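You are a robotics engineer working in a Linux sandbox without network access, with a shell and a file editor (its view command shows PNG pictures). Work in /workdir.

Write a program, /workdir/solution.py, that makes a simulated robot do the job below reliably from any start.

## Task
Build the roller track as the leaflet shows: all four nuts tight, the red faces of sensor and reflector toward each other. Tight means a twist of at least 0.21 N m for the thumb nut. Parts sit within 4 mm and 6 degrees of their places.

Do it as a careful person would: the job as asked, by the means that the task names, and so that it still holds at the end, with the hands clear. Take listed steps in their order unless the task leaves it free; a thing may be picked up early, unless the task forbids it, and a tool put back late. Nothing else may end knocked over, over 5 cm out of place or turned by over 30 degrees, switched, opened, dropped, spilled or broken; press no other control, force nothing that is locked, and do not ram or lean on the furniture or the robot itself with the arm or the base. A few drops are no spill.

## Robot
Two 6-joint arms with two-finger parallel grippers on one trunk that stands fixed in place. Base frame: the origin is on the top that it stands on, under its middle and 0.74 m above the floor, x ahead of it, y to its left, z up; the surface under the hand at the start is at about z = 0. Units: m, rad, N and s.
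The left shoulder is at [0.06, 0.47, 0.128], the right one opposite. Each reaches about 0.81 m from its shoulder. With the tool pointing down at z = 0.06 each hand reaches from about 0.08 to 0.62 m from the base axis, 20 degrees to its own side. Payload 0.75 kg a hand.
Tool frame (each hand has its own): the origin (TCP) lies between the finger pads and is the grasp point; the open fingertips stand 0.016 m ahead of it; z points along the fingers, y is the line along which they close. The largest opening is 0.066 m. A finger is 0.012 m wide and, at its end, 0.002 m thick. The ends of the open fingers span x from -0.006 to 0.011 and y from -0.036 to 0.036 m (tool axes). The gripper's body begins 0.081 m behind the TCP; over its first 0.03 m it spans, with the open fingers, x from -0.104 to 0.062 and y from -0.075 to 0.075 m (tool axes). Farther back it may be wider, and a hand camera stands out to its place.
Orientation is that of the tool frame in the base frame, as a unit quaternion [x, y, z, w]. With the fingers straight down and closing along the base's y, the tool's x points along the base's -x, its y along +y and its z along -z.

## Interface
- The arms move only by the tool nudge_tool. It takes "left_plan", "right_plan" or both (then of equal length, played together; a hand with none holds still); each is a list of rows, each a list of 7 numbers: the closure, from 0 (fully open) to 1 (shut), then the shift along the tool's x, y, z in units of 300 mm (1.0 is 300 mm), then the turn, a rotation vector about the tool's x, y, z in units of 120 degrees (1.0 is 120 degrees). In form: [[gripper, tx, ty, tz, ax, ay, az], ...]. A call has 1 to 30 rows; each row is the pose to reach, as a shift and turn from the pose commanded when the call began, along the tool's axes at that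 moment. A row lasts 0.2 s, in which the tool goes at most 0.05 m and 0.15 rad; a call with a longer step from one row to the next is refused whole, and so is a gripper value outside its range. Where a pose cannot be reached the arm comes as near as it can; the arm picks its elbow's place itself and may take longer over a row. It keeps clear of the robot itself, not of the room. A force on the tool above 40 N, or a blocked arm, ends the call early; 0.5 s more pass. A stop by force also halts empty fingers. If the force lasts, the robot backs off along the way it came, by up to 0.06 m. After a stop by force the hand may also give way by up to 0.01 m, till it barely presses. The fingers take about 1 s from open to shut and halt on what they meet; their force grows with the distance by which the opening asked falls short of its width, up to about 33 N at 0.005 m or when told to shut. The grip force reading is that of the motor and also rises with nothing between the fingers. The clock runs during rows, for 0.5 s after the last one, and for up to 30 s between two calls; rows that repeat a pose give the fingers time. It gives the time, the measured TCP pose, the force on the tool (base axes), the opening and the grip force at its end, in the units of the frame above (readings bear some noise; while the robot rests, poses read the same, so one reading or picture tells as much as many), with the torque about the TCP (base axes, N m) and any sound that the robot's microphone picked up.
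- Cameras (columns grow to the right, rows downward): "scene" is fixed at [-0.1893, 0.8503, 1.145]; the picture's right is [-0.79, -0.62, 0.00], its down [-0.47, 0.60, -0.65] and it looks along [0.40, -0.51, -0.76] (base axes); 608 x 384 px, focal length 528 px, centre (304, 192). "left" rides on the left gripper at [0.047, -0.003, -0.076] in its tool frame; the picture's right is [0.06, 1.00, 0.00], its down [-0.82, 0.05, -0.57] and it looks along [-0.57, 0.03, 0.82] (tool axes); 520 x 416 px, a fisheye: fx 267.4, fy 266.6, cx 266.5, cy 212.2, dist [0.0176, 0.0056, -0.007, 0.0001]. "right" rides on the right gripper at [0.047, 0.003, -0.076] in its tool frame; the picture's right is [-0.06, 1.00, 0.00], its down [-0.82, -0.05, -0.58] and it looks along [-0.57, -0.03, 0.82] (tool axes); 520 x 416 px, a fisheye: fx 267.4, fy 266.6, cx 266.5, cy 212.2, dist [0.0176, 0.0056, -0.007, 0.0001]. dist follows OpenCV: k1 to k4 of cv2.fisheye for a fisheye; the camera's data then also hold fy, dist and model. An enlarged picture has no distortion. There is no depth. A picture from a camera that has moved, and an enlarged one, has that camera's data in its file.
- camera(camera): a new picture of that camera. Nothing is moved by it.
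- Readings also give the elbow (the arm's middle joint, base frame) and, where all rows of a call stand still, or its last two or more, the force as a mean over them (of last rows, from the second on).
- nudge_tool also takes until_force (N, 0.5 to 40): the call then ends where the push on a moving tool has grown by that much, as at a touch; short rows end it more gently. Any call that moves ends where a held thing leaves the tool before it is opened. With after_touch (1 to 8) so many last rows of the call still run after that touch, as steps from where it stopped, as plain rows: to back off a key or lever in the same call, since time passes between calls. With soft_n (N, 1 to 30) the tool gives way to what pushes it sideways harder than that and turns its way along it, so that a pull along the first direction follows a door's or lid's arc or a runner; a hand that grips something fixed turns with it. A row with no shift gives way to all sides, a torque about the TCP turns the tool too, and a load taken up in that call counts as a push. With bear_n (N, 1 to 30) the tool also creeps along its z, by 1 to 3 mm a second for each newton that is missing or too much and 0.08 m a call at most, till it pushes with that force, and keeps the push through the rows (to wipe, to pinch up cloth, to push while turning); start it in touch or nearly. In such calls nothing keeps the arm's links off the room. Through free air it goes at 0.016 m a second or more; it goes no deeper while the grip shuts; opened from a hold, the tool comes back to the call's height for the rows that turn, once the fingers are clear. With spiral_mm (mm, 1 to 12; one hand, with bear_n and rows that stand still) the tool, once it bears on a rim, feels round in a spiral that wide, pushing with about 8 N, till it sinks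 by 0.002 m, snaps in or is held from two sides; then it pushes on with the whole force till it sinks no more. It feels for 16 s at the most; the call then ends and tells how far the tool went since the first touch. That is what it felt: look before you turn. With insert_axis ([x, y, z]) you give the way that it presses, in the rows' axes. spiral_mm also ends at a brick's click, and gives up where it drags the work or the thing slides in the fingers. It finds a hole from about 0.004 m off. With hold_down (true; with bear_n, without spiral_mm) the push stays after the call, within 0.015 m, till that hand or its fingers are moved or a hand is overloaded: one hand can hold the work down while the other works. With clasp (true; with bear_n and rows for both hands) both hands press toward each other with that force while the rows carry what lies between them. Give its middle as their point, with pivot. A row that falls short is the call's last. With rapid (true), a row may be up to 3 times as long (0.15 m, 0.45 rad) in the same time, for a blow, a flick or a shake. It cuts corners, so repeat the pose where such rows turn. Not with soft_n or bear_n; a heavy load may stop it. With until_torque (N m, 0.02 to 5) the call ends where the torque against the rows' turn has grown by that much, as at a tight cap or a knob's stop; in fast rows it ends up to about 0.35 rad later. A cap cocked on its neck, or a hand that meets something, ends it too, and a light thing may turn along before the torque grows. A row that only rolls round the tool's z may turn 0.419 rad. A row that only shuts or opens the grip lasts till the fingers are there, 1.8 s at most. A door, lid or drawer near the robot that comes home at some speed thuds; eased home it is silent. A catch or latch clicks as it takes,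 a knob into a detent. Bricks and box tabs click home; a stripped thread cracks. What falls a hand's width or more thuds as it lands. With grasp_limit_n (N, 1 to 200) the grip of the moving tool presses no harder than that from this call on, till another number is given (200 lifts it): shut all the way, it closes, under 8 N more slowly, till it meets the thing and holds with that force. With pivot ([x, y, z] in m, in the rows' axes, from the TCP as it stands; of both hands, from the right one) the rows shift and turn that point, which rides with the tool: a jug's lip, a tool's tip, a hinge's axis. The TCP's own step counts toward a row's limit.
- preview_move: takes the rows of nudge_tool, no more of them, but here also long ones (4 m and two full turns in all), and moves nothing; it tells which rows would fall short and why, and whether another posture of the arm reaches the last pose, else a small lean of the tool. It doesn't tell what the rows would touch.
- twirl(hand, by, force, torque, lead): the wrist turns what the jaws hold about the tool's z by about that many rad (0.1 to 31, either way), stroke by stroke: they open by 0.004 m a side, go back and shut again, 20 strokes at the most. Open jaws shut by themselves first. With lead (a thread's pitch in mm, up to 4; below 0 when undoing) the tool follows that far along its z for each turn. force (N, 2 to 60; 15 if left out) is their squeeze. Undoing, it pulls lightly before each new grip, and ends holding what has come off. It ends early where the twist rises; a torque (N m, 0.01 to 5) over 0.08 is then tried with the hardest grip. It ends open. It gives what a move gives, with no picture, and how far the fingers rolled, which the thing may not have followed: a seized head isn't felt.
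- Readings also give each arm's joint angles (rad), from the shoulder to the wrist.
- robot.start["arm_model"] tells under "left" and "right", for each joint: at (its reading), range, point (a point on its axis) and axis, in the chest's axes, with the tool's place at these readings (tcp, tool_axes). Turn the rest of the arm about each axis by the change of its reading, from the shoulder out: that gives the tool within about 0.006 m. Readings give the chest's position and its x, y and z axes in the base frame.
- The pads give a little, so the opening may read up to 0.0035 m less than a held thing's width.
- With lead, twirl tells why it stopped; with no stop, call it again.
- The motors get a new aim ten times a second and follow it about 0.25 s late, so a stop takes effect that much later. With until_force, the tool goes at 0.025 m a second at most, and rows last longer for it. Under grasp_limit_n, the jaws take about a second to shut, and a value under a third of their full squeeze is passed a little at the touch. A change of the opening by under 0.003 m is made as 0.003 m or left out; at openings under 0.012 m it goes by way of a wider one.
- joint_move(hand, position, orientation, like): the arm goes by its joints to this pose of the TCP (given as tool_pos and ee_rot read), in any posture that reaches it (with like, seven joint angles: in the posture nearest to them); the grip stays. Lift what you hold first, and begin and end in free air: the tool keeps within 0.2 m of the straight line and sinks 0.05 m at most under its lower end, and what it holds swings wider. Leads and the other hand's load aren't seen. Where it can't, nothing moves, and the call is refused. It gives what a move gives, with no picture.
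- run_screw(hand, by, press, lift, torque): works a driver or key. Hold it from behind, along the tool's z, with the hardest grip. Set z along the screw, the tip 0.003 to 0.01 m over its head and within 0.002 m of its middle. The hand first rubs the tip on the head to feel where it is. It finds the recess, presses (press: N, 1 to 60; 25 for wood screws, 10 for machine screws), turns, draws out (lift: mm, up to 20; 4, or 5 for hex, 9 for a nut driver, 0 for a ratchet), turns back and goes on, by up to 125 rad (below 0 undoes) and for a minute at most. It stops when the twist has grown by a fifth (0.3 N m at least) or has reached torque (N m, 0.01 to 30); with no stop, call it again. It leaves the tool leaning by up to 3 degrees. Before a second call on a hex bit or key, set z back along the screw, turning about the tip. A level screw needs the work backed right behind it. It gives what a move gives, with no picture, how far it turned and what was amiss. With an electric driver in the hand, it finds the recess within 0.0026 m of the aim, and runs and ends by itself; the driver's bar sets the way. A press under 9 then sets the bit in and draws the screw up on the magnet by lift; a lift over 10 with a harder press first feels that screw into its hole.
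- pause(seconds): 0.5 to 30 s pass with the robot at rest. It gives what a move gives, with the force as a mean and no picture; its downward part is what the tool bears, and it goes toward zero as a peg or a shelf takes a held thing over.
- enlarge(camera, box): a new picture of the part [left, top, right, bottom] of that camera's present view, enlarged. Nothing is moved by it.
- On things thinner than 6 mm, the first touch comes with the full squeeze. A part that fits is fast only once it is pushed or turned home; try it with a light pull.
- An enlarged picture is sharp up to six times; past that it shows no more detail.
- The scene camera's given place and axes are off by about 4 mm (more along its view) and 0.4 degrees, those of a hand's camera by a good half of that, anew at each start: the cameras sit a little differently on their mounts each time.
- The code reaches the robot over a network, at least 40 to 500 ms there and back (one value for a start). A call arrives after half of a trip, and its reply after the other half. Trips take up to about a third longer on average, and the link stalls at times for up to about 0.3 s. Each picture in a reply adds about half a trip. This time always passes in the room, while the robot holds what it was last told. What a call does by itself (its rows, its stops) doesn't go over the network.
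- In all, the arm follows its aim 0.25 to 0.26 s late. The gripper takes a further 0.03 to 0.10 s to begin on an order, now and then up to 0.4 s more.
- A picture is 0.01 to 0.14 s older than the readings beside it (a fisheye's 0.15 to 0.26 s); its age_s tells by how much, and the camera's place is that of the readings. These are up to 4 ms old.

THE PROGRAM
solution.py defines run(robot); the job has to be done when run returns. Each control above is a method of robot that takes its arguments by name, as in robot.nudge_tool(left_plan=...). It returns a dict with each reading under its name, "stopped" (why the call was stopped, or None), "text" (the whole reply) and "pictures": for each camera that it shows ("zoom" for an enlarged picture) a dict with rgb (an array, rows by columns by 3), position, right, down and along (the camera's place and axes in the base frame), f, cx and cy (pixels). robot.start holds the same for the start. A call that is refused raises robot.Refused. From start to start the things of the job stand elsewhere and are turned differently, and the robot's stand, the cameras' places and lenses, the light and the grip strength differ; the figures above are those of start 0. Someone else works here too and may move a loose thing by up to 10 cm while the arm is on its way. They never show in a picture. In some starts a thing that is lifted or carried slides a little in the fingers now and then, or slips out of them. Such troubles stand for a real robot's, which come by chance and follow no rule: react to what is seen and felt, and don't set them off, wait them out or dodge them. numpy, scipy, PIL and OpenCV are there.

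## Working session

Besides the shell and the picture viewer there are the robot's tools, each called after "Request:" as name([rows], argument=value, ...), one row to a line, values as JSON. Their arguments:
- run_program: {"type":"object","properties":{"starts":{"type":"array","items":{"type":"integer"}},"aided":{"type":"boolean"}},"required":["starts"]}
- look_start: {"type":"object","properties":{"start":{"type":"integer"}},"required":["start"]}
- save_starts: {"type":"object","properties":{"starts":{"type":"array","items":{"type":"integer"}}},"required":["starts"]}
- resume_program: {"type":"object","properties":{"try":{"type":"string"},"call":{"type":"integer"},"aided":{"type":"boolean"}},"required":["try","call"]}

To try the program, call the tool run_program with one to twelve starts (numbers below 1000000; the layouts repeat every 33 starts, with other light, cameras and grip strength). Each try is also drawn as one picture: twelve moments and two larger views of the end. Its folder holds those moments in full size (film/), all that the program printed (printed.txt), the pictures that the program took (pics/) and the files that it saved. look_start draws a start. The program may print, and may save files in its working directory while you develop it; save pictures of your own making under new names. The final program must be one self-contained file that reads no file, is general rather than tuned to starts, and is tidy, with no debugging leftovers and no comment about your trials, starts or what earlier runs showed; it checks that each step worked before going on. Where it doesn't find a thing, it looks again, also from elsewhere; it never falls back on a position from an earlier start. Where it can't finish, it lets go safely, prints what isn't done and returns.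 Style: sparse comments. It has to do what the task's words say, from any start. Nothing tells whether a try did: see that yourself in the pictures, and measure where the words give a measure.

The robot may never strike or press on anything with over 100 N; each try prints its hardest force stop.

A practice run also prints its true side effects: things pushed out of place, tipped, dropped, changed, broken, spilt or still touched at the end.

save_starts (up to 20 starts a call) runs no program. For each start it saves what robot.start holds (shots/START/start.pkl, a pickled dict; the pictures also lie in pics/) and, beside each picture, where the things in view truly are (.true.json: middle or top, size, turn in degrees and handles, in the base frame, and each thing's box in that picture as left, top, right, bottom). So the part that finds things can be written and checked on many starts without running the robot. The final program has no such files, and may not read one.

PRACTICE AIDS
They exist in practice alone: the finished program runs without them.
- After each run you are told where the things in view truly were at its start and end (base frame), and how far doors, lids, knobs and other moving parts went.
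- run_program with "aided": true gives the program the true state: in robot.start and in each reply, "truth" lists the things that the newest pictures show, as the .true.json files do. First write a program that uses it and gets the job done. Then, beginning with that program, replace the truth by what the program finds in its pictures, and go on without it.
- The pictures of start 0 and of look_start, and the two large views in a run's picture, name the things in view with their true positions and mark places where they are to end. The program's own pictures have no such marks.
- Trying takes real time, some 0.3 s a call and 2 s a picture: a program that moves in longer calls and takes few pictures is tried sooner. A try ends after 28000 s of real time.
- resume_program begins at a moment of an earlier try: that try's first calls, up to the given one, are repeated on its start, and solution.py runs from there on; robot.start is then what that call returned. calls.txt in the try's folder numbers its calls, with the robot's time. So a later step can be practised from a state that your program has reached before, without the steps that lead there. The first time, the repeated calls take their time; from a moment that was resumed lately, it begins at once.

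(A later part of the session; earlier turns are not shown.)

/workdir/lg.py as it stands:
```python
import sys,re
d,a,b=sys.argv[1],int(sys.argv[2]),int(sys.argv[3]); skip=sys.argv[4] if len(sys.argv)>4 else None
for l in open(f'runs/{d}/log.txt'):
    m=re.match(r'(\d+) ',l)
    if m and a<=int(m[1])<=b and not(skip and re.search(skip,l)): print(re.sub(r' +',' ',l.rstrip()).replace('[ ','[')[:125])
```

```bash
cd /workdir; for s in 48 49 53 55; do echo "=== $s"; grep "candidates\|found\|FAILED\|DROP\|==" runs/043_start$s/log.txt | tail -n +17 | cut -c1-170 | head -70; done
```

```text
=== 48
55 found nut 0 [ 0.472 -0.468  0.009] 0.96 [-0.  0.]
55 found nut 0 [ 0.469 -0.113  0.009] 0.95 [-0. -0.]
55 found nut 0 [ 0.592 -0.462  0.01 ] 0.92 [-0.  0.]
55   candidates roller  0:0.76(0.273,-0.416,0.025) 0:0.76(0.282,-0.368,0.024) 0:0.76(0.290,-0.320,0.024) 0:0.68(0.443,0.083,0.026)
55 found roller 0 [ 0.273 -0.416  0.025] 0.76 [0.01 0.  ]
55 found roller 0 [ 0.282 -0.368  0.024] 0.76 [0.01 0.  ]
55 found roller 0 [ 0.29  -0.32   0.024] 0.76 [0.01 0.  ]
55 found roller 0 [0.443 0.083 0.026] 0.68 [-0.01 -0.  ]
55 == right nut -> [ 0.177 -0.007] 1.0 tilt 0
74 == left roller -> [0.114 0.161] 1.2 tilt 8
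95 == left rail -> far rail 0.6 tilt 16
139 FAILED the rail has jammed
156 FAILED the left arm was stopped: stopped in row 5 (left hand): the force on the tool passed its limit at 40 N (the readings are from after the stop); the commanded po
165   candidates rail  0:0.63(0.315,0.134,0.031) 1:0.62(0.309,0.304,0.009) 1:0.61(0.309,0.304,0.009) 1:0.49(0.216,-0.308,0.029) 1:0.41(0.274,-0.344,0.029)
169   candidates rail  0:0.67(0.315,0.134,0.032) 1:0.25(0.344,0.143,0.009) 1:0.23(0.269,0.105,0.009) 1:0.23(0.301,0.174,0.021) 1:0.22(0.299,0.119,0.008)
169 found rail 0 [0.315 0.134 0.032] 0.67 [ 0. -0.]
169 == left rail -> [0.303 0.245] 0.6 tilt 0
188 == left rail -> far rail 0.6 tilt 16
218 == left rail -> near rail 0.0 tilt 0
249 == left roller -> roller 1 0.4 tilt 0
276 == right roller -> [ 0.114 -0.007] 3.2 tilt 0
298 == left roller -> roller 2 0.4 tilt 0
311 DROP roller 2 [ 0.004 -0.035  0.114]
313 FAILED the part has slipped
319   candidates roller  0:0.41(0.561,-0.205,0.014) 0:0.38(0.568,-0.209,0.013) 0:0.37(0.555,0.227,0.015) 0:0.34(0.512,0.166,0.014) 0:0.33(0.562,0.229,0.013)
324   candidates roller  0:0.20(0.515,-0.126,0.014) 0:0.14(0.517,-0.130,0.014) 0:0.13(0.517,-0.130,0.014) 0:0.13(0.597,-0.209,0.014) 0:0.07(0.572,-0.220,0.014)
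329   candidates roller  0:0.20(0.512,0.150,0.014) 0:0.17(0.594,0.231,0.014) 0:0.16(0.524,0.239,0.014) 0:0.15(0.526,0.244,0.014) 0:0.13(0.634,0.235,0.014)
333   candidates roller  0:0.24(0.494,-0.049,0.021) 0:0.24(0.502,-0.034,0.021) 0:0.23(0.470,-0.069,0.023) 0:0.23(0.470,-0.069,0.023) 0:0.23(0.481,0.093,0.022)
337   candidates roller  0:0.39(0.298,-0.205,0.014) 0:0.37(0.555,0.227,0.015) 0:0.33(0.562,0.229,0.013) 0:0.32(0.720,-0.213,0.015) 0:0.30(0.383,-0.295,0.035)
342   candidates roller  0:0.59(0.382,-0.265,0.020) 0:0.27(0.302,-0.225,0.030) 0:0.20(0.312,-0.253,0.020) 0:0.12(0.224,-0.225,0.035) 0:0.10(0.252,-0.233,0.030)
346   candidates roller  0:0.09(0.735,-0.220,0.014)
353   candidates roller raised 0:0.69(0.344,0.146,0.041) 0:0.36(0.254,0.067,0.040) 0:0.35(0.255,-0.017,0.041) 0:0.34(0.255,-0.017,0.041) 0:0.34(0.256,0.163,0.043)
357   candidates roller raised 0:0.41(0.432,0.020,0.039) 0:0.33(0.426,0.066,0.066) 0:0.31(0.426,0.098,0.065) 0:0.30(0.375,0.119,0.041) 0:0.28(0.389,0.079,0.042)
373   candidates roller  0:0.38(0.297,-0.203,0.014) 0:0.32(0.587,0.841,0.014) 0:0.27(0.520,-0.125,0.014) 0:0.26(0.243,0.799,0.014) 0:0.26(0.572,-0.591,0.015)
377   candidates roller  0:0.20(0.616,0.843,0.014) 0:0.15(0.615,0.837,0.014) 0:0.15(0.615,0.835,0.014) 0:0.12(0.510,0.850,0.014) 0:0.10(0.518,0.831,0.014)
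393   candidates roller  0:0.25(0.520,0.149,0.014) 0:0.24(0.244,0.799,0.014) 0:0.23(0.518,0.150,0.014) 0:0.22(0.515,-0.137,0.015) 0:0.22(0.586,0.847,0.014)
393   candidates roller  0:0.25(0.520,0.149,0.014) 0:0.24(0.244,0.799,0.014) 0:0.23(0.518,0.150,0.014) 0:0.22(0.515,-0.137,0.015) 0:0.22(0.586,0.847,0.014)
    if self.cell.missing(kind): raise RuntimeError("not found")
RuntimeError: not found
=== 49
55 found nut 0 [ 0.47  -0.358  0.01 ] 0.94 [-0.  0.]
55 found nut 0 [ 0.235 -0.599  0.01 ] 0.94 [0. 0.]
55 found nut 0 [ 0.422 -0.166  0.009] 0.8 [ 0. -0.]
55   candidates roller  0:0.78(0.289,-0.508,0.025) 0:0.74(0.279,-0.460,0.024) 0:0.72(0.269,-0.414,0.024) 0:0.72(0.272,-0.186,0.025)
55 found roller 0 [ 0.289 -0.508  0.025] 0.78 [-0.01  0.  ]
55 found roller 0 [ 0.279 -0.46   0.024] 0.74 [-0.  0.]
55 found roller 0 [ 0.269 -0.414  0.024] 0.72 [-0.01  0.  ]
55 found roller 0 [ 0.272 -0.186  0.025] 0.72 [-0. -0.]
55 == right nut -> [ 0.135 -0.005] 0.3 tilt 8
74 == right roller -> [ 0.114 -0.173] 2.1 tilt 0
93 == left rail -> far rail 1.7 tilt 25
124 == left rail -> near rail 0.4 tilt 16
162 == right roller -> roller 1 0.9 tilt 8
190 == right roller -> roller 2 0.4 tilt 0
202 DROP roller 2 [ 0.066 -0.022  0.11 ]
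204 FAILED the part has slipped
209   candidates roller  0:0.44(0.310,0.060,0.026) 0:0.40(0.506,-0.271,0.014) 0:0.36(0.443,-0.139,0.014) 0:0.32(0.297,-0.133,0.026) 0:0.26(0.606,-0.268,0.014)
213   candidates roller  0:0.22(0.466,-0.193,0.014) 0:0.18(0.472,-0.279,0.014) 0:0.14(0.394,-0.215,0.026) 0:0.11(0.536,-0.323,0.014) 0:0.10(0.381,-0.220,0.026)
218   candidates roller  0:0.35(0.470,-0.056,0.014) 0:0.30(0.404,-0.208,0.025) 0:0.27(0.436,-0.079,0.022) 0:0.23(0.418,-0.135,0.024) 0:0.19(0.414,-0.178,0.024)
223   candidates roller  0:0.39(0.296,-0.131,0.026) 0:0.36(0.296,-0.131,0.026) 0:0.33(0.317,-0.038,0.026) 0:0.31(0.312,-0.102,0.026) 0:0.27(0.330,-0.058,0.026)
228   candidates roller  0:0.51(0.277,-0.444,0.024) 0:0.37(0.295,-0.128,0.026) 0:0.26(0.287,0.063,0.026) 0:0.24(0.296,-0.077,0.026) 0:0.22(0.340,-0.358,0.030)
235   candidates roller raised 0:0.66(0.297,0.046,0.041) 0:0.32(0.210,0.023,0.044) 0:0.32(0.210,0.023,0.044) 0:0.32(0.388,-0.131,0.039) 0:0.31(0.211,-0.120,0.040)
240   candidates roller raised 0:0.42(0.272,-0.122,0.049) 0:0.40(0.211,-0.070,0.040) 0:0.39(0.211,-0.120,0.040) 0:0.38(0.211,-0.022,0.039) 0:0.38(0.211,-0.136,0.041)
257   candidates roller  0:0.36(0.294,-0.128,0.026) 0:0.28(0.200,0.622,0.014) 0:0.26(0.355,-0.420,0.034) 0:0.24(0.467,-0.191,0.014) 0:0.24(0.394,0.665,0.014)
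261   candidates roller  0:0.21(0.206,0.674,0.014) 0:0.14(0.202,0.660,0.014) 0:0.14(0.202,0.660,0.014) 0:0.12(0.197,0.654,0.014) 0:0.11(0.188,0.604,0.014)
277   candidates roller  0:0.36(0.294,-0.128,0.026) 0:0.34(0.201,0.697,0.014) 0:0.31(0.528,0.739,0.014) 0:0.28(0.199,0.515,0.014) 0:0.26(0.528,0.738,0.014)
281   candidates roller  0:0.20(0.550,0.741,0.014) 0:0.17(0.577,0.740,0.014) 0:0.14(0.576,0.736,0.014) 0:0.02(0.635,0.739,0.014)
281   candidates roller  0:0.36(0.294,-0.128,0.026) 0:0.34(0.201,0.697,0.014) 0:0.31(0.528,0.739,0.014) 0:0.28(0.199,0.515,0.014) 0:0.26(0.528,0.738,0.014)
    if self.cell.missing(kind): raise RuntimeError("not found")
RuntimeError: not found
=== 53
55 found nut 0 [ 0.57  -0.364  0.009] 0.93 [-0. -0.]
55 found nut 0 [ 0.5   -0.315  0.009] 0.91 [-0. -0.]
55 found nut 0 [ 0.677 -0.319  0.009] 0.87 [-0. -0.]
55   candidates roller  0:0.74(0.310,-0.352,0.023) 0:0.73(0.315,-0.305,0.023) 0:0.64(0.381,-0.041,0.026) 0:0.61(0.327,-0.204,0.023)
55 found roller 0 [ 0.31  -0.352  0.023] 0.74 [0.01 0.  ]
55 found roller 0 [ 0.315 -0.305  0.023] 0.73 [0.01 0.  ]
55 found roller 0 [ 0.381 -0.041  0.026] 0.64 [-0.01  0.  ]
55 found roller 0 [ 0.327 -0.204  0.023] 0.61 [ 0.02 -0.  ]
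55 == right roller -> [ 0.177 -0.007] 0.8 tilt 0
74 == left rail -> far rail 0.7 tilt 16
115 == left rail -> near rail 0.0 tilt 0
149 == left roller -> roller 1 0.4 tilt 0
176 == right roller -> [ 0.177 -0.007] 3.2 tilt 0
198 == left roller -> roller 2 0.4 tilt 0
211 DROP roller 2 [ 0.063 -0.05   0.114]
213 FAILED the part has slipped
218   candidates roller  0:0.68(0.411,-0.016,0.026)
223   candidates roller  0:0.71(0.413,-0.016,0.025)
223 found roller 0 [ 0.413 -0.016  0.025] 0.71 [ 0.01 -0.  ]
223 == right roller -> [ 0.177 -0.007] 3.3 tilt 0
244 == left roller -> roller 2 0.4 tilt 0
272 == right roller -> roller 3 1.5 tilt 16
449 FAILED the roller 3 doesn't go into its place
462 == right roller -> roller 3 1.6 tilt 16
649 FAILED the roller 3 doesn't go into its place
662 == right roller -> roller 3 1.7 tilt 8
761 FAILED a pose is out of the right arm's reach
774 == right roller -> roller 3 1.7 tilt 8
846 FAILED the roller is not where it should be
850   candidates roller  0:0.30(0.559,0.226,0.014) 0:0.28(0.519,0.037,0.014) 0:0.26(0.559,0.229,0.014) 0:0.22(0.515,0.191,0.020) 0:0.19(0.518,0.036,0.014)
855   candidates roller  0:0.21(0.522,0.152,0.014) 0:0.19(0.623,0.232,0.014) 0:0.19(0.623,0.231,0.014) 0:0.18(0.527,0.154,0.014) 0:0.18(0.527,0.153,0.014)
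859   candidates roller  0:0.31(0.461,-0.003,0.024) 0:0.30(0.462,-0.006,0.024) 0:0.24(0.472,-0.062,0.024) 0:0.24(0.479,0.033,0.022) 0:0.23(0.486,0.002,0.023)
863   candidates roller  0:0.34(0.244,-0.243,0.035) 0:0.31(0.450,-0.037,0.026) 0:0.28(0.519,0.037,0.014) 0:0.27(0.682,0.237,0.014) 0:0.27(0.528,0.146,0.014)
868   candidates roller  0:0.27(0.233,-0.320,0.034) 0:0.20(0.263,-0.119,0.030) 0:0.18(0.245,-0.205,0.034) 0:0.15(0.283,-0.231,0.028) 0:0.12(0.301,-0.205,0.027)
875   candidates roller raised 0:0.71(0.350,0.146,0.041) 0:0.65(0.350,0.146,0.040) 0:0.64(0.350,0.100,0.041) 0:0.64(0.350,0.049,0.046) 0:0.40(0.260,-0.029,0.043)
891   candidates roller  0:0.40(0.588,0.836,0.014) 0:0.30(0.251,0.784,0.014) 0:0.30(0.527,-0.124,0.014) 0:0.24(0.519,-0.125,0.014) 0:0.24(0.528,0.146,0.014)
895   candidates roller  0:0.23(0.634,0.842,0.014) 0:0.18(0.634,0.837,0.014) 0:0.15(0.637,0.827,0.014) 0:0.15(0.626,0.826,0.014) 0:0.13(0.517,0.849,0.014)
899   candidates roller  0:0.30(0.243,0.684,0.014) 0:0.19(0.252,0.800,0.014) 0:0.16(0.251,0.799,0.014) 0:0.10(0.248,0.751,0.014) 0:0.10(0.251,0.768,0.014)
915   candidates roller  0:0.28(0.589,0.839,0.015) 0:0.26(0.529,0.146,0.014) 0:0.25(0.399,-0.284,0.019) 0:0.21(0.525,0.151,0.014) 0:0.20(0.324,0.051,0.026)
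915   candidates roller  0:0.28(0.589,0.839,0.015) 0:0.26(0.529,0.146,0.014) 0:0.25(0.399,-0.284,0.019) 0:0.21(0.525,0.151,0.014) 0:0.20(0.324,0.051,0.026)
    if self.cell.missing(kind): raise RuntimeError("not found")
RuntimeError: not found
=== 55
55 found nut 0 [ 0.519 -0.325  0.009] 0.93 [-0. -0.]
55 found nut 0 [ 0.188 -0.104  0.009] 0.92 [0. 0.]
55 found nut 0 [ 0.553 -0.39   0.009] 0.89 [-0.  0.]
55   candidates roller  0:0.77(0.323,-0.373,0.025) 0:0.76(0.371,-0.244,0.021) 0:0.73(0.335,0.039,0.025) 0:0.70(0.472,-0.091,0.015) 0:0.32(0.439,0.670,0.014)
55 found roller 0 [ 0.323 -0.373  0.025] 0.77 [-0.01 -0.  ]
55 found roller 0 [ 0.371 -0.244  0.021] 0.76 [0. 0.]
55 found roller 0 [0.335 0.039 0.025] 0.73 [-0.01  0.  ]
55 found roller 0 [ 0.472 -0.091  0.015] 0.7 [-0.01 -0.  ]
55 == left roller -> [0.156 0.252] 1.3 tilt 0
60 FAILED the roller is not where it should be
68   candidates roller  0:0.75(0.347,0.128,0.026)
72   candidates roller  0:0.72(0.348,0.127,0.025)
72 found roller 0 [0.348 0.127 0.025] 0.72 [ 0.01 -0.  ]
72 == left roller -> [0.156 0.252] 1.1 tilt 0
91 == left rail -> far rail 0.2 tilt 8
121 == left rail -> near rail 0.0 tilt 0
151 == left roller -> roller 1 0.5 tilt 8
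160 FAILED the left arm was stopped: stopped in row 5 (left hand): the held thing left the tool; the commanded pose is now the measured one
165   candidates roller  0:0.76(0.130,0.267,0.012) 0:0.24(0.312,0.096,0.026)
169   candidates roller  0:0.76(0.131,0.267,0.012) 0:0.52(0.129,0.267,0.013)
169 found roller 0 [0.131 0.267 0.012] 0.76 [-0.  0.]
169 == left roller -> roller 1 0.4 tilt 0
197 == right roller -> [0.114 0.021] 3.2 tilt 0
218 == left roller -> roller 2 0.4 tilt 0
231 DROP roller 2 [-0.017  0.063  0.111]
233 FAILED the part has slipped
238   candidates roller  0:0.50(0.571,0.277,0.014) 0:0.49(0.572,0.278,0.014) 0:0.38(0.611,-0.151,0.014) 0:0.34(0.354,0.228,0.026) 0:0.32(0.554,-0.168,0.014)
242   candidates roller  0:0.16(0.521,0.292,0.014) 0:0.16(0.517,0.222,0.014) 0:0.16(0.590,0.280,0.014) 0:0.15(0.523,0.286,0.014) 0:0.13(0.655,0.272,0.014)
247   candidates roller  0:0.12(0.563,-0.152,0.014)
252   candidates roller  0:0.58(0.349,0.154,0.026) 0:0.58(0.349,0.154,0.026) 0:0.47(0.347,0.156,0.026) 0:0.32(0.322,0.213,0.026) 0:0.21(0.337,0.091,0.026)
256   candidates roller  0:0.46(0.326,-0.348,0.027) 0:0.39(0.674,-0.209,0.014) 0:0.32(0.554,-0.167,0.014) 0:0.32(0.657,-0.253,0.015) 0:0.32(0.556,-0.169,0.013)
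261   candidates roller  0:0.26(0.320,-0.374,0.024) 0:0.23(0.406,-0.345,0.031) 0:0.08(0.374,-0.341,0.020) 0:0.07(0.237,-0.362,0.035) 0:0.05(0.370,-0.340,0.029)
268   candidates roller raised 0:0.70(0.340,0.194,0.041) 0:0.55(0.340,0.196,0.040) 0:0.37(0.251,0.018,0.038) 0:0.36(0.251,0.018,0.038) 0:0.34(0.252,0.174,0.042)
273   candidates roller raised 0:0.39(0.427,0.032,0.041) 0:0.37(0.425,0.032,0.041) 0:0.34(0.424,0.019,0.039) 0:0.25(0.455,-0.077,0.042) 0:0.25(0.475,0.059,0.014)
291   candidates roller  0:0.55(0.353,0.147,0.026) 0:0.40(0.570,0.278,0.014) 0:0.39(0.438,0.837,0.014) 0:0.35(0.439,0.837,0.014) 0:0.34(0.439,0.837,0.014)
295   candidates roller  0:0.26(0.435,0.843,0.014) 0:0.21(0.449,0.719,0.014) 0:0.17(0.438,0.841,0.014) 0:0.17(0.448,0.719,0.014) 0:0.16(0.440,0.713,0.014)
299   candidates roller  0:0.32(0.472,0.127,0.022) 0:0.32(0.473,0.126,0.022) 0:0.29(0.452,0.182,0.025) 0:0.18(0.518,0.201,0.014) 0:0.17(0.493,0.141,0.021)
316   candidates roller  0:0.55(0.353,0.147,0.026) 0:0.39(0.438,0.837,0.014) 0:0.35(0.439,0.837,0.014) 0:0.34(0.439,0.837,0.014) 0:0.30(0.516,0.130,0.014)
321   candidates roller  0:0.22(0.622,0.891,0.014) 0:0.16(0.621,0.888,0.014) 0:0.14(0.620,0.881,0.014) 0:0.07(0.525,0.896,0.014) 0:0.05(0.728,0.851,0.014)
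321   candidates roller  0:0.55(0.353,0.147,0.026) 0:0.39(0.438,0.837,0.014) 0:0.35(0.439,0.837,0.014) 0:0.34(0.439,0.837,0.014) 0:0.30(0.516,0.130,0.014)
    if self.cell.missing(kind): raise RuntimeError("not found")
RuntimeError: not found
```

```bash
cd /workdir; python lg.py 043_start48 95 190 | cut -c1-200
```

```text
95 == left rail -> far rail 0.6 tilt 16
97 refine rail 168 0.8 0.8 [0. 0. 0.4 0. -0.5 -0.1]
100 refine rail 162 0.8 0.8 [0.2 0.2 0.3 0.1 -1.2 -0.4]
100 joint [0. -0. 0. 0.2 -1.2 0.1] 0.2
103 grip [-0.8 -0.6 -0.2 -1.1 -0.6 -5.7] [-0.6 -1.1 -0.2 4.2 3.3 0.4] 0.0178
106 in hand rail 143 0.88 [0.8 0.3 -0.3 -1.8 -13.7 -3.7]
109 in hand rail 144 0.8 [0.7 0.6 -0.8 -5. -9.4 -3.5]
109 plate 99 0.96 [-0.1 0.2 -0.6]
113 above [-0.5 -0.3 2.9 -0.5 -1.4 4.1]
115 in hand rail 158 0.61 SLID [1.3 0.6 -4.4 -10.1 -2.8 5. ]
115 plate 92 0.97 [-0.3 -0.1 -0.5]
115 level 0.007 [1.3 0.7 -2.6 1.4 -2.2 -0.1] [-4.9 6.5 -0.5]
117 in hand rail 173 0.74 [-1.6 -0.2 -0.8 4.9 53.4 -4.2]
117 plate 93 0.97 [-0. -0.2 -0.5]
117 level 0.018 [-0.4 0.1 0. 0.1 -1.7 16.1] [-2.8 5.4 11.2]
117 worked [-0.4 0. 0.1 0.1 -1.7 16. ] [-2.8 5.4 11.2]
119 in hand rail 178 0.72 [-2.4 -0.2 -0.8 7.8 104. -3.8]
119 plate 95 0.98 [-0.2 0.1 -0.4]
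119 worked [-0.2 -0.1 0.7 0.2 -1.9 15.1] [-14. 15. 0.3]
121 in hand rail 176 0.74 [-2.5 -0.1 -0.7 6.4 108.8 -2.6]
121 plate 96 0.98 [-0.2 -0.1 -0.4]
121 worked [-0.4 -0.2 -0.1 0.1 -2. 15.9] [5.6 -3.9 13.1]
123 in hand rail 176 0.75 [-2.8 -0. -0.9 7.4 100.4 -3.3]
123 plate 97 0.98 [-0.3 -0.3 -0.3]
123 worked [-0.4 -0.5 0.2 0. -2.2 14.9] [7.1 -4.2 13.6]
125 in hand rail 158 0.77 SLID [-3.6 0.3 -0.1 9.3 156.8 -3. ]
125 plate 98 0.98 [-0.3 0.1 -0.4]
125 worked [-0.6 -0.2 -0.5 0. -2.2 16.5] [-14.8 16.8 -1.2]
127 in hand rail 158 0.75 [-0.1 0.1 -0.2 2.9 1.4 0.2]
127 plate 100 0.96 [-0.2 -0. -0.4]
127 worked [-0.5 -0.2 -0.6 0. -2.3 16.3] [4.9 -3.8 12. ]
129 in hand rail 156 0.75 [-0.1 -0.1 0. 3.3 0.9 -0.6]
129 plate 99 0.98 [-0.1 -0.2 -0.4]
129 worked [-0.5 -0.3 -0.6 0.1 -2.4 16.5] [7.8 -4.7 12.4]
131 in hand rail 157 0.76 [0.2 0.1 -0.1 3.1 -1.9 0. ]
131 plate 97 0.98 [-0.3 -0. -0.3]
131 worked [-0.5 -0.5 -0.8 0.1 -2.6 16.4] [10.2 -7.1 11.7]
133 in hand rail 157 0.76 [0.3 0.1 -0.1 2.3 -2.6 -1.2]
133 plate 97 0.98 [-0.4 -0. -0.3]
133 worked [-0.5 -0.6 -0.8 0.1 -2.6 16.3] [-1.7 3.2 2.9]
135 in hand rail 157 0.77 [0.2 0.1 0. 2.6 -2.2 -1.2]
135 plate 99 0.98 [-0.3 -0.1 -0.3]
135 worked [-0.5 -0.5 -0.8 0.1 -2.6 16.4] [6.4 -4.9 7.3]
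137 in hand rail 157 0.75 [0.1 0.2 -0.2 2.5 -3.8 -1.8]
137 plate 100 0.97 [-0.3 -0.2 -0.4]
138 ! nudge_tool stopped in row 4 (left hand): the force on the tool passed its limit at 40 N (the readings are from after th
139 in hand rail 160 0.82 SLID [-3.1 -0.3 -1.2 -3.3 109.2 -11.2]
139 plate 137 0.9 [0. -0.1 -0.1]
139 worked [-0.9 0.3 -11.8 0.2 14.5 7.1] [2. -3.7 -2.9]
139 FAILED the rail has jammed
141 ! nudge_tool stopped in row 4 (left hand): the force on the tool passed its limit at 40 N (the readings are from after th
142 ! nudge_tool stopped in row 4 (left hand): the force on the tool passed its limit at 40 N (the readings are from after th
143 ! nudge_tool stopped in row 4 (left hand): the force on the tool passed its limit at 40 N (the readings are from after th
145 ! nudge_tool stopped in row 4 (left hand): the force on the tool passed its limit at 40 N (the readings are from after th
146 ! nudge_tool stopped in row 4 (left hand): the force on the tool passed its limit at 40 N (the readings are from after th
147 ! nudge_tool stopped in row 4 (left hand): the force on the tool passed its limit at 40 N (the readings are from after th
148 ! nudge_tool stopped in row 4 (left hand): the force on the tool passed its limit at 40 N (the readings are from after th
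149 ! nudge_tool stopped in row 4 (left hand): the force on the tool passed its limit at 40 N (the readings are from after th
150 ! nudge_tool stopped in row 4 (left hand): the force on the tool passed its limit at 40 N (the readings are from after th
152 ! nudge_tool stopped in row 4 (left hand): the force on the tool passed its limit at 40 N (the readings are from after th
154 ! nudge_tool stopped in row 4 (left hand): the force on the tool passed its limit at 40 N (the readings are from after th
156 ! nudge_tool stopped in row 5 (left hand): the force on the tool passed its limit at 40 N (the readings are from after th
156 FAILED the left arm was stopped: stopped in row 5 (left hand): the force on the tool passed its limit at 40 N (the readin
158 ! nudge_tool stopped in row 3 (left hand): the held thing left the tool; the commanded pose is now the measured one
165 candidates rail 0:0.63(0.315,0.134,0.031) 1:0.62(0.309,0.304,0.009) 1:0.61(0.309,0.304,0.009) 1:0.49(0.216,-0.308,0.029) 
169 candidates rail 0:0.67(0.315,0.134,0.032) 1:0.25(0.344,0.143,0.009) 1:0.23(0.269,0.105,0.009) 1:0.23(0.301,0.174,0.021) 1
169 found rail 0 [0.315 0.134 0.032] 0.67 [0. -0.]
169 == left rail -> [0.303 0.245] 0.6 tilt 0
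171 refine rail 168 0.88 0.88 [-1.9 -0.1 0.7 -0. -0.3 -1. ]
174 refine rail 157 0.89 0.89 [-0.2 0.1 -0.4 -0. -0.1 -0.9]
174 joint [-0. -0.1 0.2 0. 0.1 0.8] 12.7
177 grip [1.1 1. -0.1 -4.4 -3.6 -0.3] [1.2 1. 0. -4.6 -3.8 2.8] 0.0178
180 in hand rail 166 0.82 [0.6 0.5 -1.2 -4.7 -5.3 -8.8]
182 in hand rail 166 0.75 [0.5 0.4 -0.9 -7.3 -3.8 -9. ]
184 in hand rail 166 0.74 [0.4 0.4 -0.8 -4.9 -4.3 -8.8]
188 == left rail -> far rail 0.6 tilt 16
190 refine rail 168 0.84 0.84 [-0.2 0.2 -0.1 0. -0. 0.4]
```

```bash
cd /workdir; cat src/a_base.py
```

```text
"""Builds the roller track: the arms calibrate themselves on the base plate, find the parts and fit them in order."""
import copy
import functools
import itertools

import cv2
import numpy as np
from scipy.optimize import nnls
from scipy.spatial.transform import Rotation

PI = np.pi
UP = np.array([0.0, 0.0, 1.0])


class Failed(Exception):
    """A step that could not be done."""


# ---------------------------------------------------------------- geometry

def pose(p=(0, 0, 0), R=None):
    T = np.eye(4)
    T[:3, 3] = p
    if R is not None:
        T[:3, :3] = R
    return T


def shift(x=0.0, y=0.0, z=0.0):
    return pose((x, y, z))


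def rot_x(a):
    c, s = np.cos(a), np.sin(a)
    return np.array([[1, 0, 0, 0], [0, c, -s, 0], [0, s, c, 0], [0, 0, 0, 1.0]])


def rot_y(a):
    c, s = np.cos(a), np.sin(a)
    return np.array([[c, 0, s, 0], [0, 1, 0, 0], [-s, 0, c, 0], [0, 0, 0, 1.0]])


def rot_z(a):
    c, s = np.cos(a), np.sin(a)
    return np.array([[c, -s, 0, 0], [s, c, 0, 0], [0, 0, 1, 0], [0, 0, 0, 1.0]])


def planar(x, y, z, yaw):
    return shift(x, y, z) @ rot_z(yaw)


def inv(T):
    R = T[:3, :3].T
    return pose(-R @ T[:3, 3], R)


def apply(T, P):
    return np.asarray(P) @ T[:3, :3].T + T[:3, 3]


def exp6(v):
    return pose(v[:3], cv2.Rodrigues(np.array(v[3:6], float))[0])


def log6(T):
    return np.r_[T[:3, 3], Rotation.from_matrix(T[:3, :3]).as_rotvec()]


def blend(A, B, t):
    return A @ exp6(log6(inv(A) @ B) * t)


def yaw_of(T):
    return np.arctan2(T[1, 0], T[0, 0])


def wrap(a, period=2 * PI):
    return (a + period / 2) % period - period / 2


def norm(v):
    return np.linalg.norm(v, axis=-1)


def unit(v):
    return v / (norm(v)[..., None] + 1e-12)


def lattice(low, high, step):
    return np.array(list(itertools.product(*[np.linspace(a, b, int((b - a) / step) + 2) for a, b, step in np.broadcast(low, high, step)])))


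# -------------------------------------------------------------- kinematics

UPPER, CRANK, FORE, HAND, MAX_OPENING = 0.3, 0.05955, 0.3, 0.1998, 0.066
Q_LOW = np.array([-3.0, -1.7, 0.76, -2.0, 0.15, -2.95])
Q_HIGH = np.array([3.0, 1.2, 2.95, 2.0, 2.14, 2.95])


def shoulder(side):
    return np.array([0.06, 0.47 * side, 0.128])


def forward(side, q):
    T = pose(shoulder(side)) @ rot_z(-side * q[0]) @ rot_y(q[1]) @ shift(CRANK, 0, UPPER) @ rot_y(q[2])
    return T @ shift(z=FORE) @ rot_z(-side * q[3]) @ rot_y(q[4]) @ rot_z(-side * q[5]) @ shift(z=HAND)


def inverse(side, T):
    w = T[:3, 3] - T[:3, 2] * HAND - shoulder(side)
    heading, r = np.arctan2(w[1], w[0]), np.hypot(w[0], w[1])
    upper, crank = np.hypot(UPPER, CRANK), np.arctan2(CRANK, UPPER)
    c = (w @ w - upper ** 2 - FORE ** 2) / (2 * upper * FORE)
    if abs(c) > 1:
        return None
    bend = np.arccos(c)
    q1 = np.arctan2(r, w[2]) - np.arctan2(FORE * np.sin(bend), upper + FORE * c) - crank
    M = (rot_z(heading) @ rot_y(q1 + bend + crank)).T @ pose(R=T[:3, :3])
    return np.array([-side * heading, q1, bend + crank, -side * np.arctan2(M[1, 2], M[0, 2]),
                     np.arccos(np.clip(M[2, 2], -1, 1)), -side * np.arctan2(M[2, 1], -M[2, 0])])


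def jacobian(f, x, step=1e-5):
    y = f(x)
    return np.array([(f(x + step * e) - y) / step for e in np.eye(len(x))]).T


def friction(q):
    """Middle and half width of the band in which a joint's command may lie while the joint rests."""
    lever = CRANK * np.cos(q[1]) + UPPER * np.sin(q[1]) + FORE * np.sin(q[1] + q[2]) + 0.06 * np.sin(q[1] + q[2] + q[4])
    return (np.array([0, 0.002 - 0.04 * lever, -0.009, 0, 0, 0]),
            np.array([0.003, 0.001 + 0.027 * lever, 0.007, 0.0025, 0.004, 0.003]))


class Arm:
    """One arm. Its poses are true poses: the readings corrected by the calibrated joint offsets."""

    def __init__(self, robot, name):
        self.robot, self.name = robot, name
        self.side = 1 if name == "left" else -1
        self.offsets = np.zeros(6)
        self.mount = np.zeros(6)
        self.closure = 0.0
        self.held = None
        self.bench = self.open_view = None
        self.sense = self.aim = None
        self.read(robot.start)
        self.relax()

    def read(self, reply):
        self.read_pose = pose(reply[self.name + "_tool_pos"], Rotation.from_quat(reply[self.name + "_ee_rot"]).as_matrix())
        q = np.delete(reply[self.name + "_joint angles"], 2)
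        error = lambda x: log6(inv(self.read_pose) @ forward(self.side, x)) * [1, 1, 1, 0.15, 0.15, 0.15]
        J = jacobian(error, q)
        self.q = q - np.linalg.solve(J.T @ J + 0.03 * np.eye(6), J.T @ error(q))
        self.opening = reply[self.name + "_opening"]
        self.force = np.array(reply[self.name + "_contact_force"])
        self.twist = -self.read_pose[:3, 2] @ reply[self.name + "_moment"]

    @property
    def tool(self):
        return forward(self.side, self.q + self.offsets)

    def solve(self, T, margin=0.0):
        q = inverse(self.side, T)
        if q is None:
            return None
        q = q - self.offsets
        return q if np.all(q > Q_LOW + margin) and np.all(q < Q_HIGH - margin) else None

    def send(self, commands, opening=None, **options):
        """Plays joint commands as rows; steps too long for a row are divided."""
        if opening is not None:
            self.closure = float(np.clip(1 - opening / MAX_OPENING, 0, 1))
        rows, last = [], self.command
        for q in commands:
            q = np.clip(q, Q_LOW - 0.05, Q_HIGH + 0.04)
            step = log6(inv(forward(self.side, last)) @ forward(self.side, q))
            n = int(max(norm(step[:3]) / 0.046, norm(step[3:]) / 0.138)) + 1
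            rows += [last + (q - last) * (i + 1) / n for i in range(n)]
            last = q
        for k in range(0, len(rows), 30):
            start = inv(forward(self.side, self.command))
            plan = [[self.closure, *(log6(start @ forward(self.side, q)) / ([0.3] * 3 + [2 * PI / 3] * 3)).tolist()] for q in rows[k:k + 30]]
            try:
                reply = self.robot.nudge_tool(**{self.name + "_plan": plan}, **options)
            except self.robot.Refused as refusal:
                raise Failed("a move was refused: %s" % refusal)
            self.command = rows[k:k + 30][-1]
            self.read(reply)
            if reply["stopped"]:
                self.relax()
                return reply["stopped"]
        return None

    def follow(self, path, opening=None, free=True, rest=1, **options):
        """Runs through joint targets, leading each joint by its friction. With free, nothing is expected to be touched."""
        middle, band = friction(self.q)
        lead = np.clip((self.command - self.q - middle) / band, -1, 1)
        commands, last, before = [], self.q, self.q
        for q in path:
            turned = np.abs(q - last) > 0.0007
            lead = np.where(turned, np.sign(q - last), lead)
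            last = np.where(turned, q, last)
            middle, band = friction(q)
            commands.append(last + middle + lead * band)
        commands += commands[-1:] * rest
        stopped = self.send(commands, opening, **options)
        if free and not stopped:
            self.unloaded(before, lead)
        return stopped

    def unloaded(self, before, lead):
        """With nothing touched, the command lies within the friction band; it is at the edge for joints that have moved."""
        middle, band = friction(self.q)
        slack = np.clip((self.command - self.q - middle) / band, -1, 1)
        self.command = self.q + middle + band * np.where(np.abs(self.q - before) > 0.002, lead, slack)

    def line(self, T, step=0.03):
        """Joint targets along the straight way to T, easing in and out."""
        start = self.tool
        way = log6(inv(start) @ T)
        n = int(max(norm(way[:3]) / step, norm(way[3:]) / 0.09) * 1.3) + 1
        return self.through([blend(start, T, ease((i + 1) / n)) for i in range(n)])

    def through(self, poses):
        path = [self.solve(T, -0.05) for T in poses]
        if any(q is None for q in path) or np.abs(np.diff(path + path[-1:], axis=0)).max() > 1:
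            raise Failed("a pose is out of the %s arm's reach" % self.name)
        return path

    def sweep(self, q0, q1):
        """Joint targets from q0 to q1, evenly in the joints."""
        poses = [forward(self.side, q0 + (q1 - q0) * t) for t in np.linspace(0, 1, 5)]
        steps = np.array([log6(inv(a) @ b) for a, b in zip(poses, poses[1:])])
        n = int(4 * max(norm(steps[:, :3]).max() / 0.04, norm(steps[:, 3:]).max() / 0.125) * 1.25) + 1
        return [q0 + (q1 - q0) * ease((i + 1) / n) for i in range(n)]

    def arc(self, T, grip, a, b):
        """Joint targets that turn a thing held at T clockwise about its upright axis, from the angle a to b."""
        n = int(abs(b - a) / 0.13 * 1.25) + 1
        return self.through([T @ rot_z(-a - (b - a) * ease((i + 1) / n)) @ grip for i in range(n)])

    def approach(self, T, point, lever):
        """Comes down to T with each joint turning one way only, so that its friction stays the same."""
        goal, above = self.through([T, shift(z=0.01) @ T])
        rise = above - goal
        self.sense = np.where(rise > 0, -1, 1)
        back = -self.sense * np.maximum(np.abs(rise), 0.008)
        stopped = self.follow([goal + k * back for k in (1.8, 1.8, 1.5, 1.2, 1.0)])
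        self.aim = self.q
        for k in (0.5, 0.2, 0.0):
            stopped = stopped or self.creep(forward(self.side, goal + k * back + self.offsets), point, lever)
        return stopped

    def creep(self, T, point, lever):
        """Goes on toward T as the approach did. Most of all, it keeps a point of the tool and the yaw in line."""
        goal, = self.through([T])

        def error(q):
            tool = forward(self.side, q + self.offsets)
            turn = log6(tool @ inv(T))[3:]
            return np.r_[apply(tool, point) * [1, 1, 0.35], turn * [0.05, 0.05, lever], 0.02 * q]
        J = jacobian(error, goal)
        change = self.sense * nnls(J * self.sense, J @ (goal - self.aim))[0]
        n = int(norm(T[:3, 3] - self.tool[:3, 3]) / 0.004) + 2
        stopped = self.send([self.command + change * min(1, (i + 1) / n) for i in range(n + 1)])
        self.aim = 0.4 * (self.aim + change) + 0.6 * self.q
        return stopped

    def grip(self, opening, rows=2):
        self.send([self.command] * rows, opening)

    def release(self, opening):
        before = self.q
        self.grip(opening)
        self.held = None
        if norm((self.tool - forward(self.side, before + self.offsets))[:3, 3]) > 0.003:
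            self.unloaded(before, np.sign(self.q - before))

    def feel_down(self):
        """Presses lightly downward and feels round till the held thing sinks. A stop by force ends any sideways push that is left."""
        if not self.send([self.command] * 2, bear_n=6, spiral_mm=4, insert_axis=(-self.read_pose[2, :3]).tolist()):
            self.relax()
            self.follow(self.line(shift(z=-0.012) @ self.tool, 0.002), free=False, until_force=2)

    def relax(self):
        """Takes the command to lie amid the friction band, as after a control that moved the tool by itself."""
        self.command = self.q + friction(self.q)[0]


def ease(t):
    """Progress that speeds up in the first fifth of the time and slows down in the last."""
    if t < 0.2:
        return t * t / 0.32
    return 1 - (1 - t) ** 2 / 0.32 if t > 0.8 else (t - 0.1) / 0.8
```

```bash
cd /workdir; cat src/d_parts.py; cat exp11.py; cat cp.py
```

```text
# ---------------------------------------------------------------- the parts
# A part's frame lies in the middle of its underside, x along its length; a red face looks along +y.

SIZES = {"rail": (0.28, 0.018, 0.04), "strip": (0.28, 0.018, 0.016), "roller": (0.188, 0.028, 0.028),
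         "brake roller": (0.188, 0.028, 0.028), "nut": (0.032, 0.032, 0.018), "end stop": (0.1, 0.02, 0.062),
         "sensor": (0.034, 0.022, 0.075), "reflector": (0.034, 0.022, 0.075)}
SLOTS = np.arange(-2, 3) * 0.048
ROLLER_RADIUS, ROLLER_BODY, ROLLER_CAP = 0.014, 0.0765, 0.003
HOLES = {"rail": (0.125, 0.005), "strip": (0.125, 0.005), "end stop": (0.035, 0.00375), "sensor": (0.01, 0.00375), "reflector": (0.01, 0.00375)}
HOUSINGS = ("sensor", "reflector")
TIP = np.array([0.004, 0.0, 0.016])
# A part stands upright, or lies toppled on its broad or its narrow side; what was its top then points along +y.
LIES = (np.eye(4), rot_x(-PI / 2), rot_x(-PI / 2) @ rot_z(PI / 2))


def lies(kind):
    return range(3 if kind in HOUSINGS else 2 if kind in HOLES else 1)


class Part:
    def __init__(self, kind, T, lie=0):
        self.kind, self.T, self.lie = kind, T, lie
        self.size = np.abs(LIES[lie][:3, :3] @ SIZES[kind])
        self.low, self.high = self.size * [-0.5, -0.5, 0], self.size * [0.5, 0.5, 1]
        self.upright = shift(z=self.size[2] / 2) @ LIES[lie] @ shift(z=-SIZES[kind][2] / 2)
        self.round = "roller" in kind
        self.fitted = self.refound = False
        self.faced = kind == "strip" if lie else kind not in HOUSINGS
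        self.belief = 1.0
        self.tried = []
        self.points = np.concatenate([lattice(low, high, 0.014) for _, low, high in self.boxes()])

    @property
    def middle(self):
        return apply(self.T, self.size * [0, 0, 0.5])

    def boxes(self, T=None):
        T = self.T if T is None else T
        if self.round:
            return [(T, np.array([-ROLLER_BODY, -0.014, 0]), np.array([ROLLER_BODY, 0.014, 0.024])),
                    (T, np.array([-0.094, -0.004, 0.01]), np.array([0.094, 0.004, 0.018]))]
        return [(T, self.low, self.high)]

    def overlaps(self, other):
        return distances(apply(self.T, self.points), other.boxes()).min() < -0.004 or norm(self.middle - other.middle) < 0.015

    def evidence(self, fit):
        """How well a fit bears the part out, from 0 to 1. A bright roller shows most clearly at its two caps."""
        if self.kind != "roller":
            return fit.score
        caps = [fit.agree[np.abs(fit.points[:, 0] - s * (ROLLER_BODY - ROLLER_CAP)) < 1e-5] for s in (1, -1)]
        caps = [cap.sum() / (len(cap) + 2) for cap in caps if len(cap) > 3] or [fit.score / 2]
        return 0.3 * fit.score + 0.45 * min(caps) + 0.25 * max(caps)

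    def edges(self, eye):
        edges = Edges()
        if self.round:
            roller_edges(edges, eye, "orange" if self.kind == "brake roller" else "dark")
        elif self.kind == "nut":
            nut_edges(edges, eye)
        elif self.kind == "rail" and not self.lie:
            rail_edges(edges, eye)
        elif self.kind in ("rail", "strip"):
            edges.box(eye, self.low, self.high, "yellow" if self.kind == "strip" else "any")
        else:
            near = norm(eye - self.size * [0, 0, 0.5]) < 0.2
            paint = {"end stop": "red", "sensor": "any" if near else "blue", "reflector": "any"}[self.kind]
            edges.box(eye, self.low + [0.0003, 0.0003, 0], self.high - 0.0003, paint, step=0.003, rounding=0.0018)
            for a, b, outward in facing_sides(eye, self.high - 0.0008):
                edges.line(a, b, outward - UP, "any" if near else "light")
            if near and self.kind in HOUSINGS and not self.lie:
                housing_edges(edges, eye, self.kind, self.faced)
        if self.lie:
            toppled_edges(edges, eye, self)
        elif self.kind in ("rail", "strip"):
            for x in (-0.125, 0.125):
                edges.hole(np.array([x, 0, self.size[2]]), 0.005)
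        return edges


def toppled_edges(edges, eye, part):
    """What tells the top of a toppled part from its underside: holes, slots and the seam."""
    x, y, z = part.high
    apart, radius = HOLES[part.kind]
    for side in (-1, 1) if part.kind in ("rail", "strip") else (-1,):
        for s in (-1, 1):
            centre = apply(part.upright, [s * apart, 0, 0]) * [1, -side, 1]
            if unit(eye - centre)[1] * side > 0.3:
                edges.hole(centre, radius, axis=[0, 1, 0])
    if part.kind not in ("rail", "strip"):
        edges.line((0.002 - x, 0.018 - y, z - 0.0003), (x - 0.002, 0.018 - y, z - 0.0003), (0, 1, 0), "seam", step=0.002)
    for slot in SLOTS if part.kind == "rail" else ():
        corners = np.array([(0.0045, y - 0.002, z), (0.0045, y - 0.014, z), (-0.0045, y - 0.014, z), (-0.0045, y - 0.002, z)]) + [slot, 0, 0]
        for a, b in zip(corners, corners[1:]):
            edges.line(a, b, np.cross(b - a, UP), "any", step=0.002)


def facing_sides(eye, corner):
    """The level edges round a box at the height of its corner that face the eye, with their outward directions."""
    corners = np.array([(-1, -1, 1), (1, -1, 1), (1, 1, 1), (-1, 1, 1)]) * corner
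    sides = [(a, b, np.cross(unit(b - a), UP)) for a, b in zip(corners, np.roll(corners, -1, 0))]
    return [(a, b, outward) for a, b, outward in sides if unit(eye - a) @ outward > 0.1]


def housing_edges(edges, eye, kind, faced):
    """The seam above the foot of a sensor or reflector, and its red marks."""
    for a, b, _ in facing_sides(eye, np.array([0.0167, 0.0107, 0.018])):
        edges.line(0.9 * a + 0.1 * b, 0.1 * a + 0.9 * b, -UP, "seam", step=0.002)
    if faced and kind == "sensor" and eye[2] > 0.09:
        edges.polygon([(-0.0035, 0.0035), (0.0035, 0.0035), (0.0035, 0.0105), (-0.0035, 0.0105)], 0.0757, "warm", step=0.0015)
    if faced and kind == "reflector" and eye[1] > 0.025:
        corners = np.array([(-0.014, 0.012, 0.0325), (0.014, 0.012, 0.0325), (0.014, 0.012, 0.0725), (-0.014, 0.012, 0.0725)])
        for a, b in zip(corners, np.roll(corners, -1, 0)):
            edges.line(a, b, np.cross(b - a, [0, -1, 0]), "warm", step=0.003)


def roller_edges(edges, eye, paint):
    centre, x = np.array([0, 0, ROLLER_RADIUS]), np.array([1.0, 0, 0])
    body = ROLLER_BODY - ROLLER_CAP
    edges.rod(eye, centre - body * x, centre + body * x, ROLLER_RADIUS, "any" if paint == "dark" and norm(eye) < 0.2 else paint,
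              step=0.012 if paint == "dark" and norm(eye) > 0.2 else 0.005)
    facing = np.arctan2(eye[2] - centre[2], eye[1]) + np.linspace(-0.6, 0.6, 9)
    outward = np.c_[0 * facing, np.cos(facing), np.sin(facing)]
    for s in (1, -1):
        edges.add(centre + ROLLER_RADIUS * outward + s * body * x, np.cross(x, outward), s * x, "light" if paint == "dark" else paint)
        hidden_length = max(0.0, 0.011 * (ROLLER_BODY - s * eye[0]) / norm(eye[1:] - centre[1:]))
        if hidden_length < 0.011:
            shine = centre + 0.003 * outward[4]
            edges.rod(eye, shine + s * (ROLLER_BODY + hidden_length + 0.002) * x, shine + s * 0.0925 * x, 0.0016, "light", step=0.0025)
            edges.add(centre + s * 0.0937 * x + 0.0034 * outward[3:6], np.cross(x, outward[3:6]), s * x, "light")


def nut_edges(edges, eye):
    a = np.arange(48) * PI / 24
    outline = (0.0146 + 0.0014 * np.cos(6 * a))[:, None] * np.c_[np.cos(a), np.sin(a), 0 * a]
    along = unit(np.roll(outline, -1, 0) - np.roll(outline, 1, 0))
    outward = np.cross(along, UP)
    sight = unit(eye - outline)
    near, radial = (sight * outward).sum(1) > 0, (sight * unit(outline)).sum(1) > 0
    outline[:, 2] = np.where(near, 0.0005, 0.0168)
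    clear = near == radial
    edges.add(outline[clear], along[clear], outward[clear], "dark")
    edges.hole(np.array([0, 0, 0.018]), 0.004, 12)


def rail_edges(edges, eye):
    cuts = np.r_[-0.1398, np.add.outer(SLOTS, [-0.0067, 0.0067]).ravel(), 0.1398].reshape(-1, 2)
    for a, b in cuts:
        step = 0.002 if norm(eye - [(a + b) / 2, 0, 0.04]) < 0.09 else 0.004
        edges.polygon([(a, -0.0088), (b, -0.0088), (b, 0.0088), (a, 0.0088)], 0.04, "any", step=step)
    for x in SLOTS[norm(np.c_[SLOTS, 0 * SLOTS, 0 * SLOTS + 0.04] - eye) < 0.16]:
        slope = (eye[0] - x) / (eye[2] - 0.04)
        for s in (1, -1):
            if s * slope < 0.5:
                edges.line((x + 0.0045 * s, -0.008, 0.038), (x + 0.0045 * s, 0.008, 0.038), (s, 0, 0), "any", step=0.003)
            if abs(slope) < 0.45 and abs(eye[1]) < 0.03:
                ends = np.clip(np.array([-0.004, 0.004]) - 0.012 * slope, -0.004, 0.004) + x
                edges.line((ends[0], 0.0088 * s, 0.026), (ends[1], 0.0088 * s, 0.026), (0, s, 0), "any", step=0.0012)
    if abs(eye[1]) > 0.015:
        s = np.sign(eye[1])
        edges.line((-0.14, 0.009 * s, 0), (0.14, 0.009 * s, 0), (0, s, -1), "any", step=0.008)


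def _insert(self, move, plain=Job.insert):
    arm, part = move.arm, move.part
    if part.kind != "rail": return plain(self, move)
    self.carry(move, move.put)
    keep = LEVELS["rail"]; depth = move.seat.mouth - move.T[2, 3]
    ends = np.outer([1, -1], [0.125, 0, 0])
    drifts = [np.zeros(6)]
    try:
        LEVELS["rail"] = (0.007,)
        for i in range(7):
            s, e = (1, -1)[i % 2], (1, -1)[i // 2 % 2]
            offset = shift(e * .125) @ rot_z(s * .009) @ shift(-e * .125) if i >= 3 else np.eye(4)
            note("TEST", i)
            if self.enter(move, offset @ exp6(-np.mean(drifts, axis=0) * (i < 3)), drifts, False) and i < 3:
                goal = self.sight(move); z = depth - .018
                for k in range(2):
                    arm.creep(shift(z=z) @ goal @ shift(y=s * .002) @ arm.held[1], inv(arm.held[1])[:3, 3], .14) if k else self.move(arm, arm.line(shift(z=z) @ goal @ shift(y=s * .002) @ arm.held[1], .004), free=False)
                    arm.aim = arm.q
                goal = self.sight(move)
                h = apply(inv(shift(z=z) @ goal) @ part.T, ends) - ends
                note("  pressed", np.round(h * 1e3, 1).ravel(), arm.force)
                if h[:, 2].max() > .0035: note("  result", self.work_in(move, goal, z))
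    finally: LEVELS["rail"] = keep
    note("TEST plain")
    drifts = [np.zeros(6)]
    for i, (x, y) in enumerate(TRIES):
        if self.enter(move, shift(x / 1000, y / 1000) @ exp6(-np.mean(drifts, axis=0)), drifts, False): break
    self.occupy(move); self.let_go(arm, move.put); self.confirm(arm, move.seat)
Job.insert = _insert
def _recover(self): raise RuntimeError("abort")
Job.recover = _recover
import glob,re,gzip,pickle,os,sys
exec(open('/workdir/lib.py').read()); exec(open('/workdir/spy.py').read())
np.set_printoptions(precision=3)
def note(*w):
    if VERB: print(*w)
VERB=False
def cps(d): return sorted(int(re.search(r'cp_(\d+)',f)[1]) for f in glob.glob(f'/workdir/runs/{d}/cp_*.pkl'))
def load(d,n): return restore(f'/workdir/runs/{d}/cp_{n}.pkl',None)
class Views:
    def __init__(s,d,job=None): s.R={r['n']:r for r in pickle.load(open(f'/workdir/runs/{d}/views.pkl','rb'))}; s.job=job
    def __iter__(s): return iter(s.R)
    def __getitem__(s,n):
        r=s.R[n]
        class A: pass
        a=A(); a.name=r['arm']; a.side=1 if a.name=='left' else -1; a.offsets,a.mount,a.bench=r['offsets'],r['mount'],r['bench']
        if s.job: a=s.job.arms[a.side<0]
        v=object.__new__(View); v.arm=a
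        for k in ('q','opening','rgb','focal','centre','dist','on_tool'): setattr(v,k,r[k])
        v.image=cv2.GaussianBlur(v.rgb.astype(np.float32),(0,0),.7); v.update(); v.r=r
        return v
def log(d): return [(int(m[1]),m[2]) for l in open(f'/workdir/runs/{d}/log.txt') for m in [re.match(r'(\d+) (.*)',l)] if m]
S28=[f'028_start{s}' for s in (0,2,3,5,7,9,12,13,17,22,24,25)]
```

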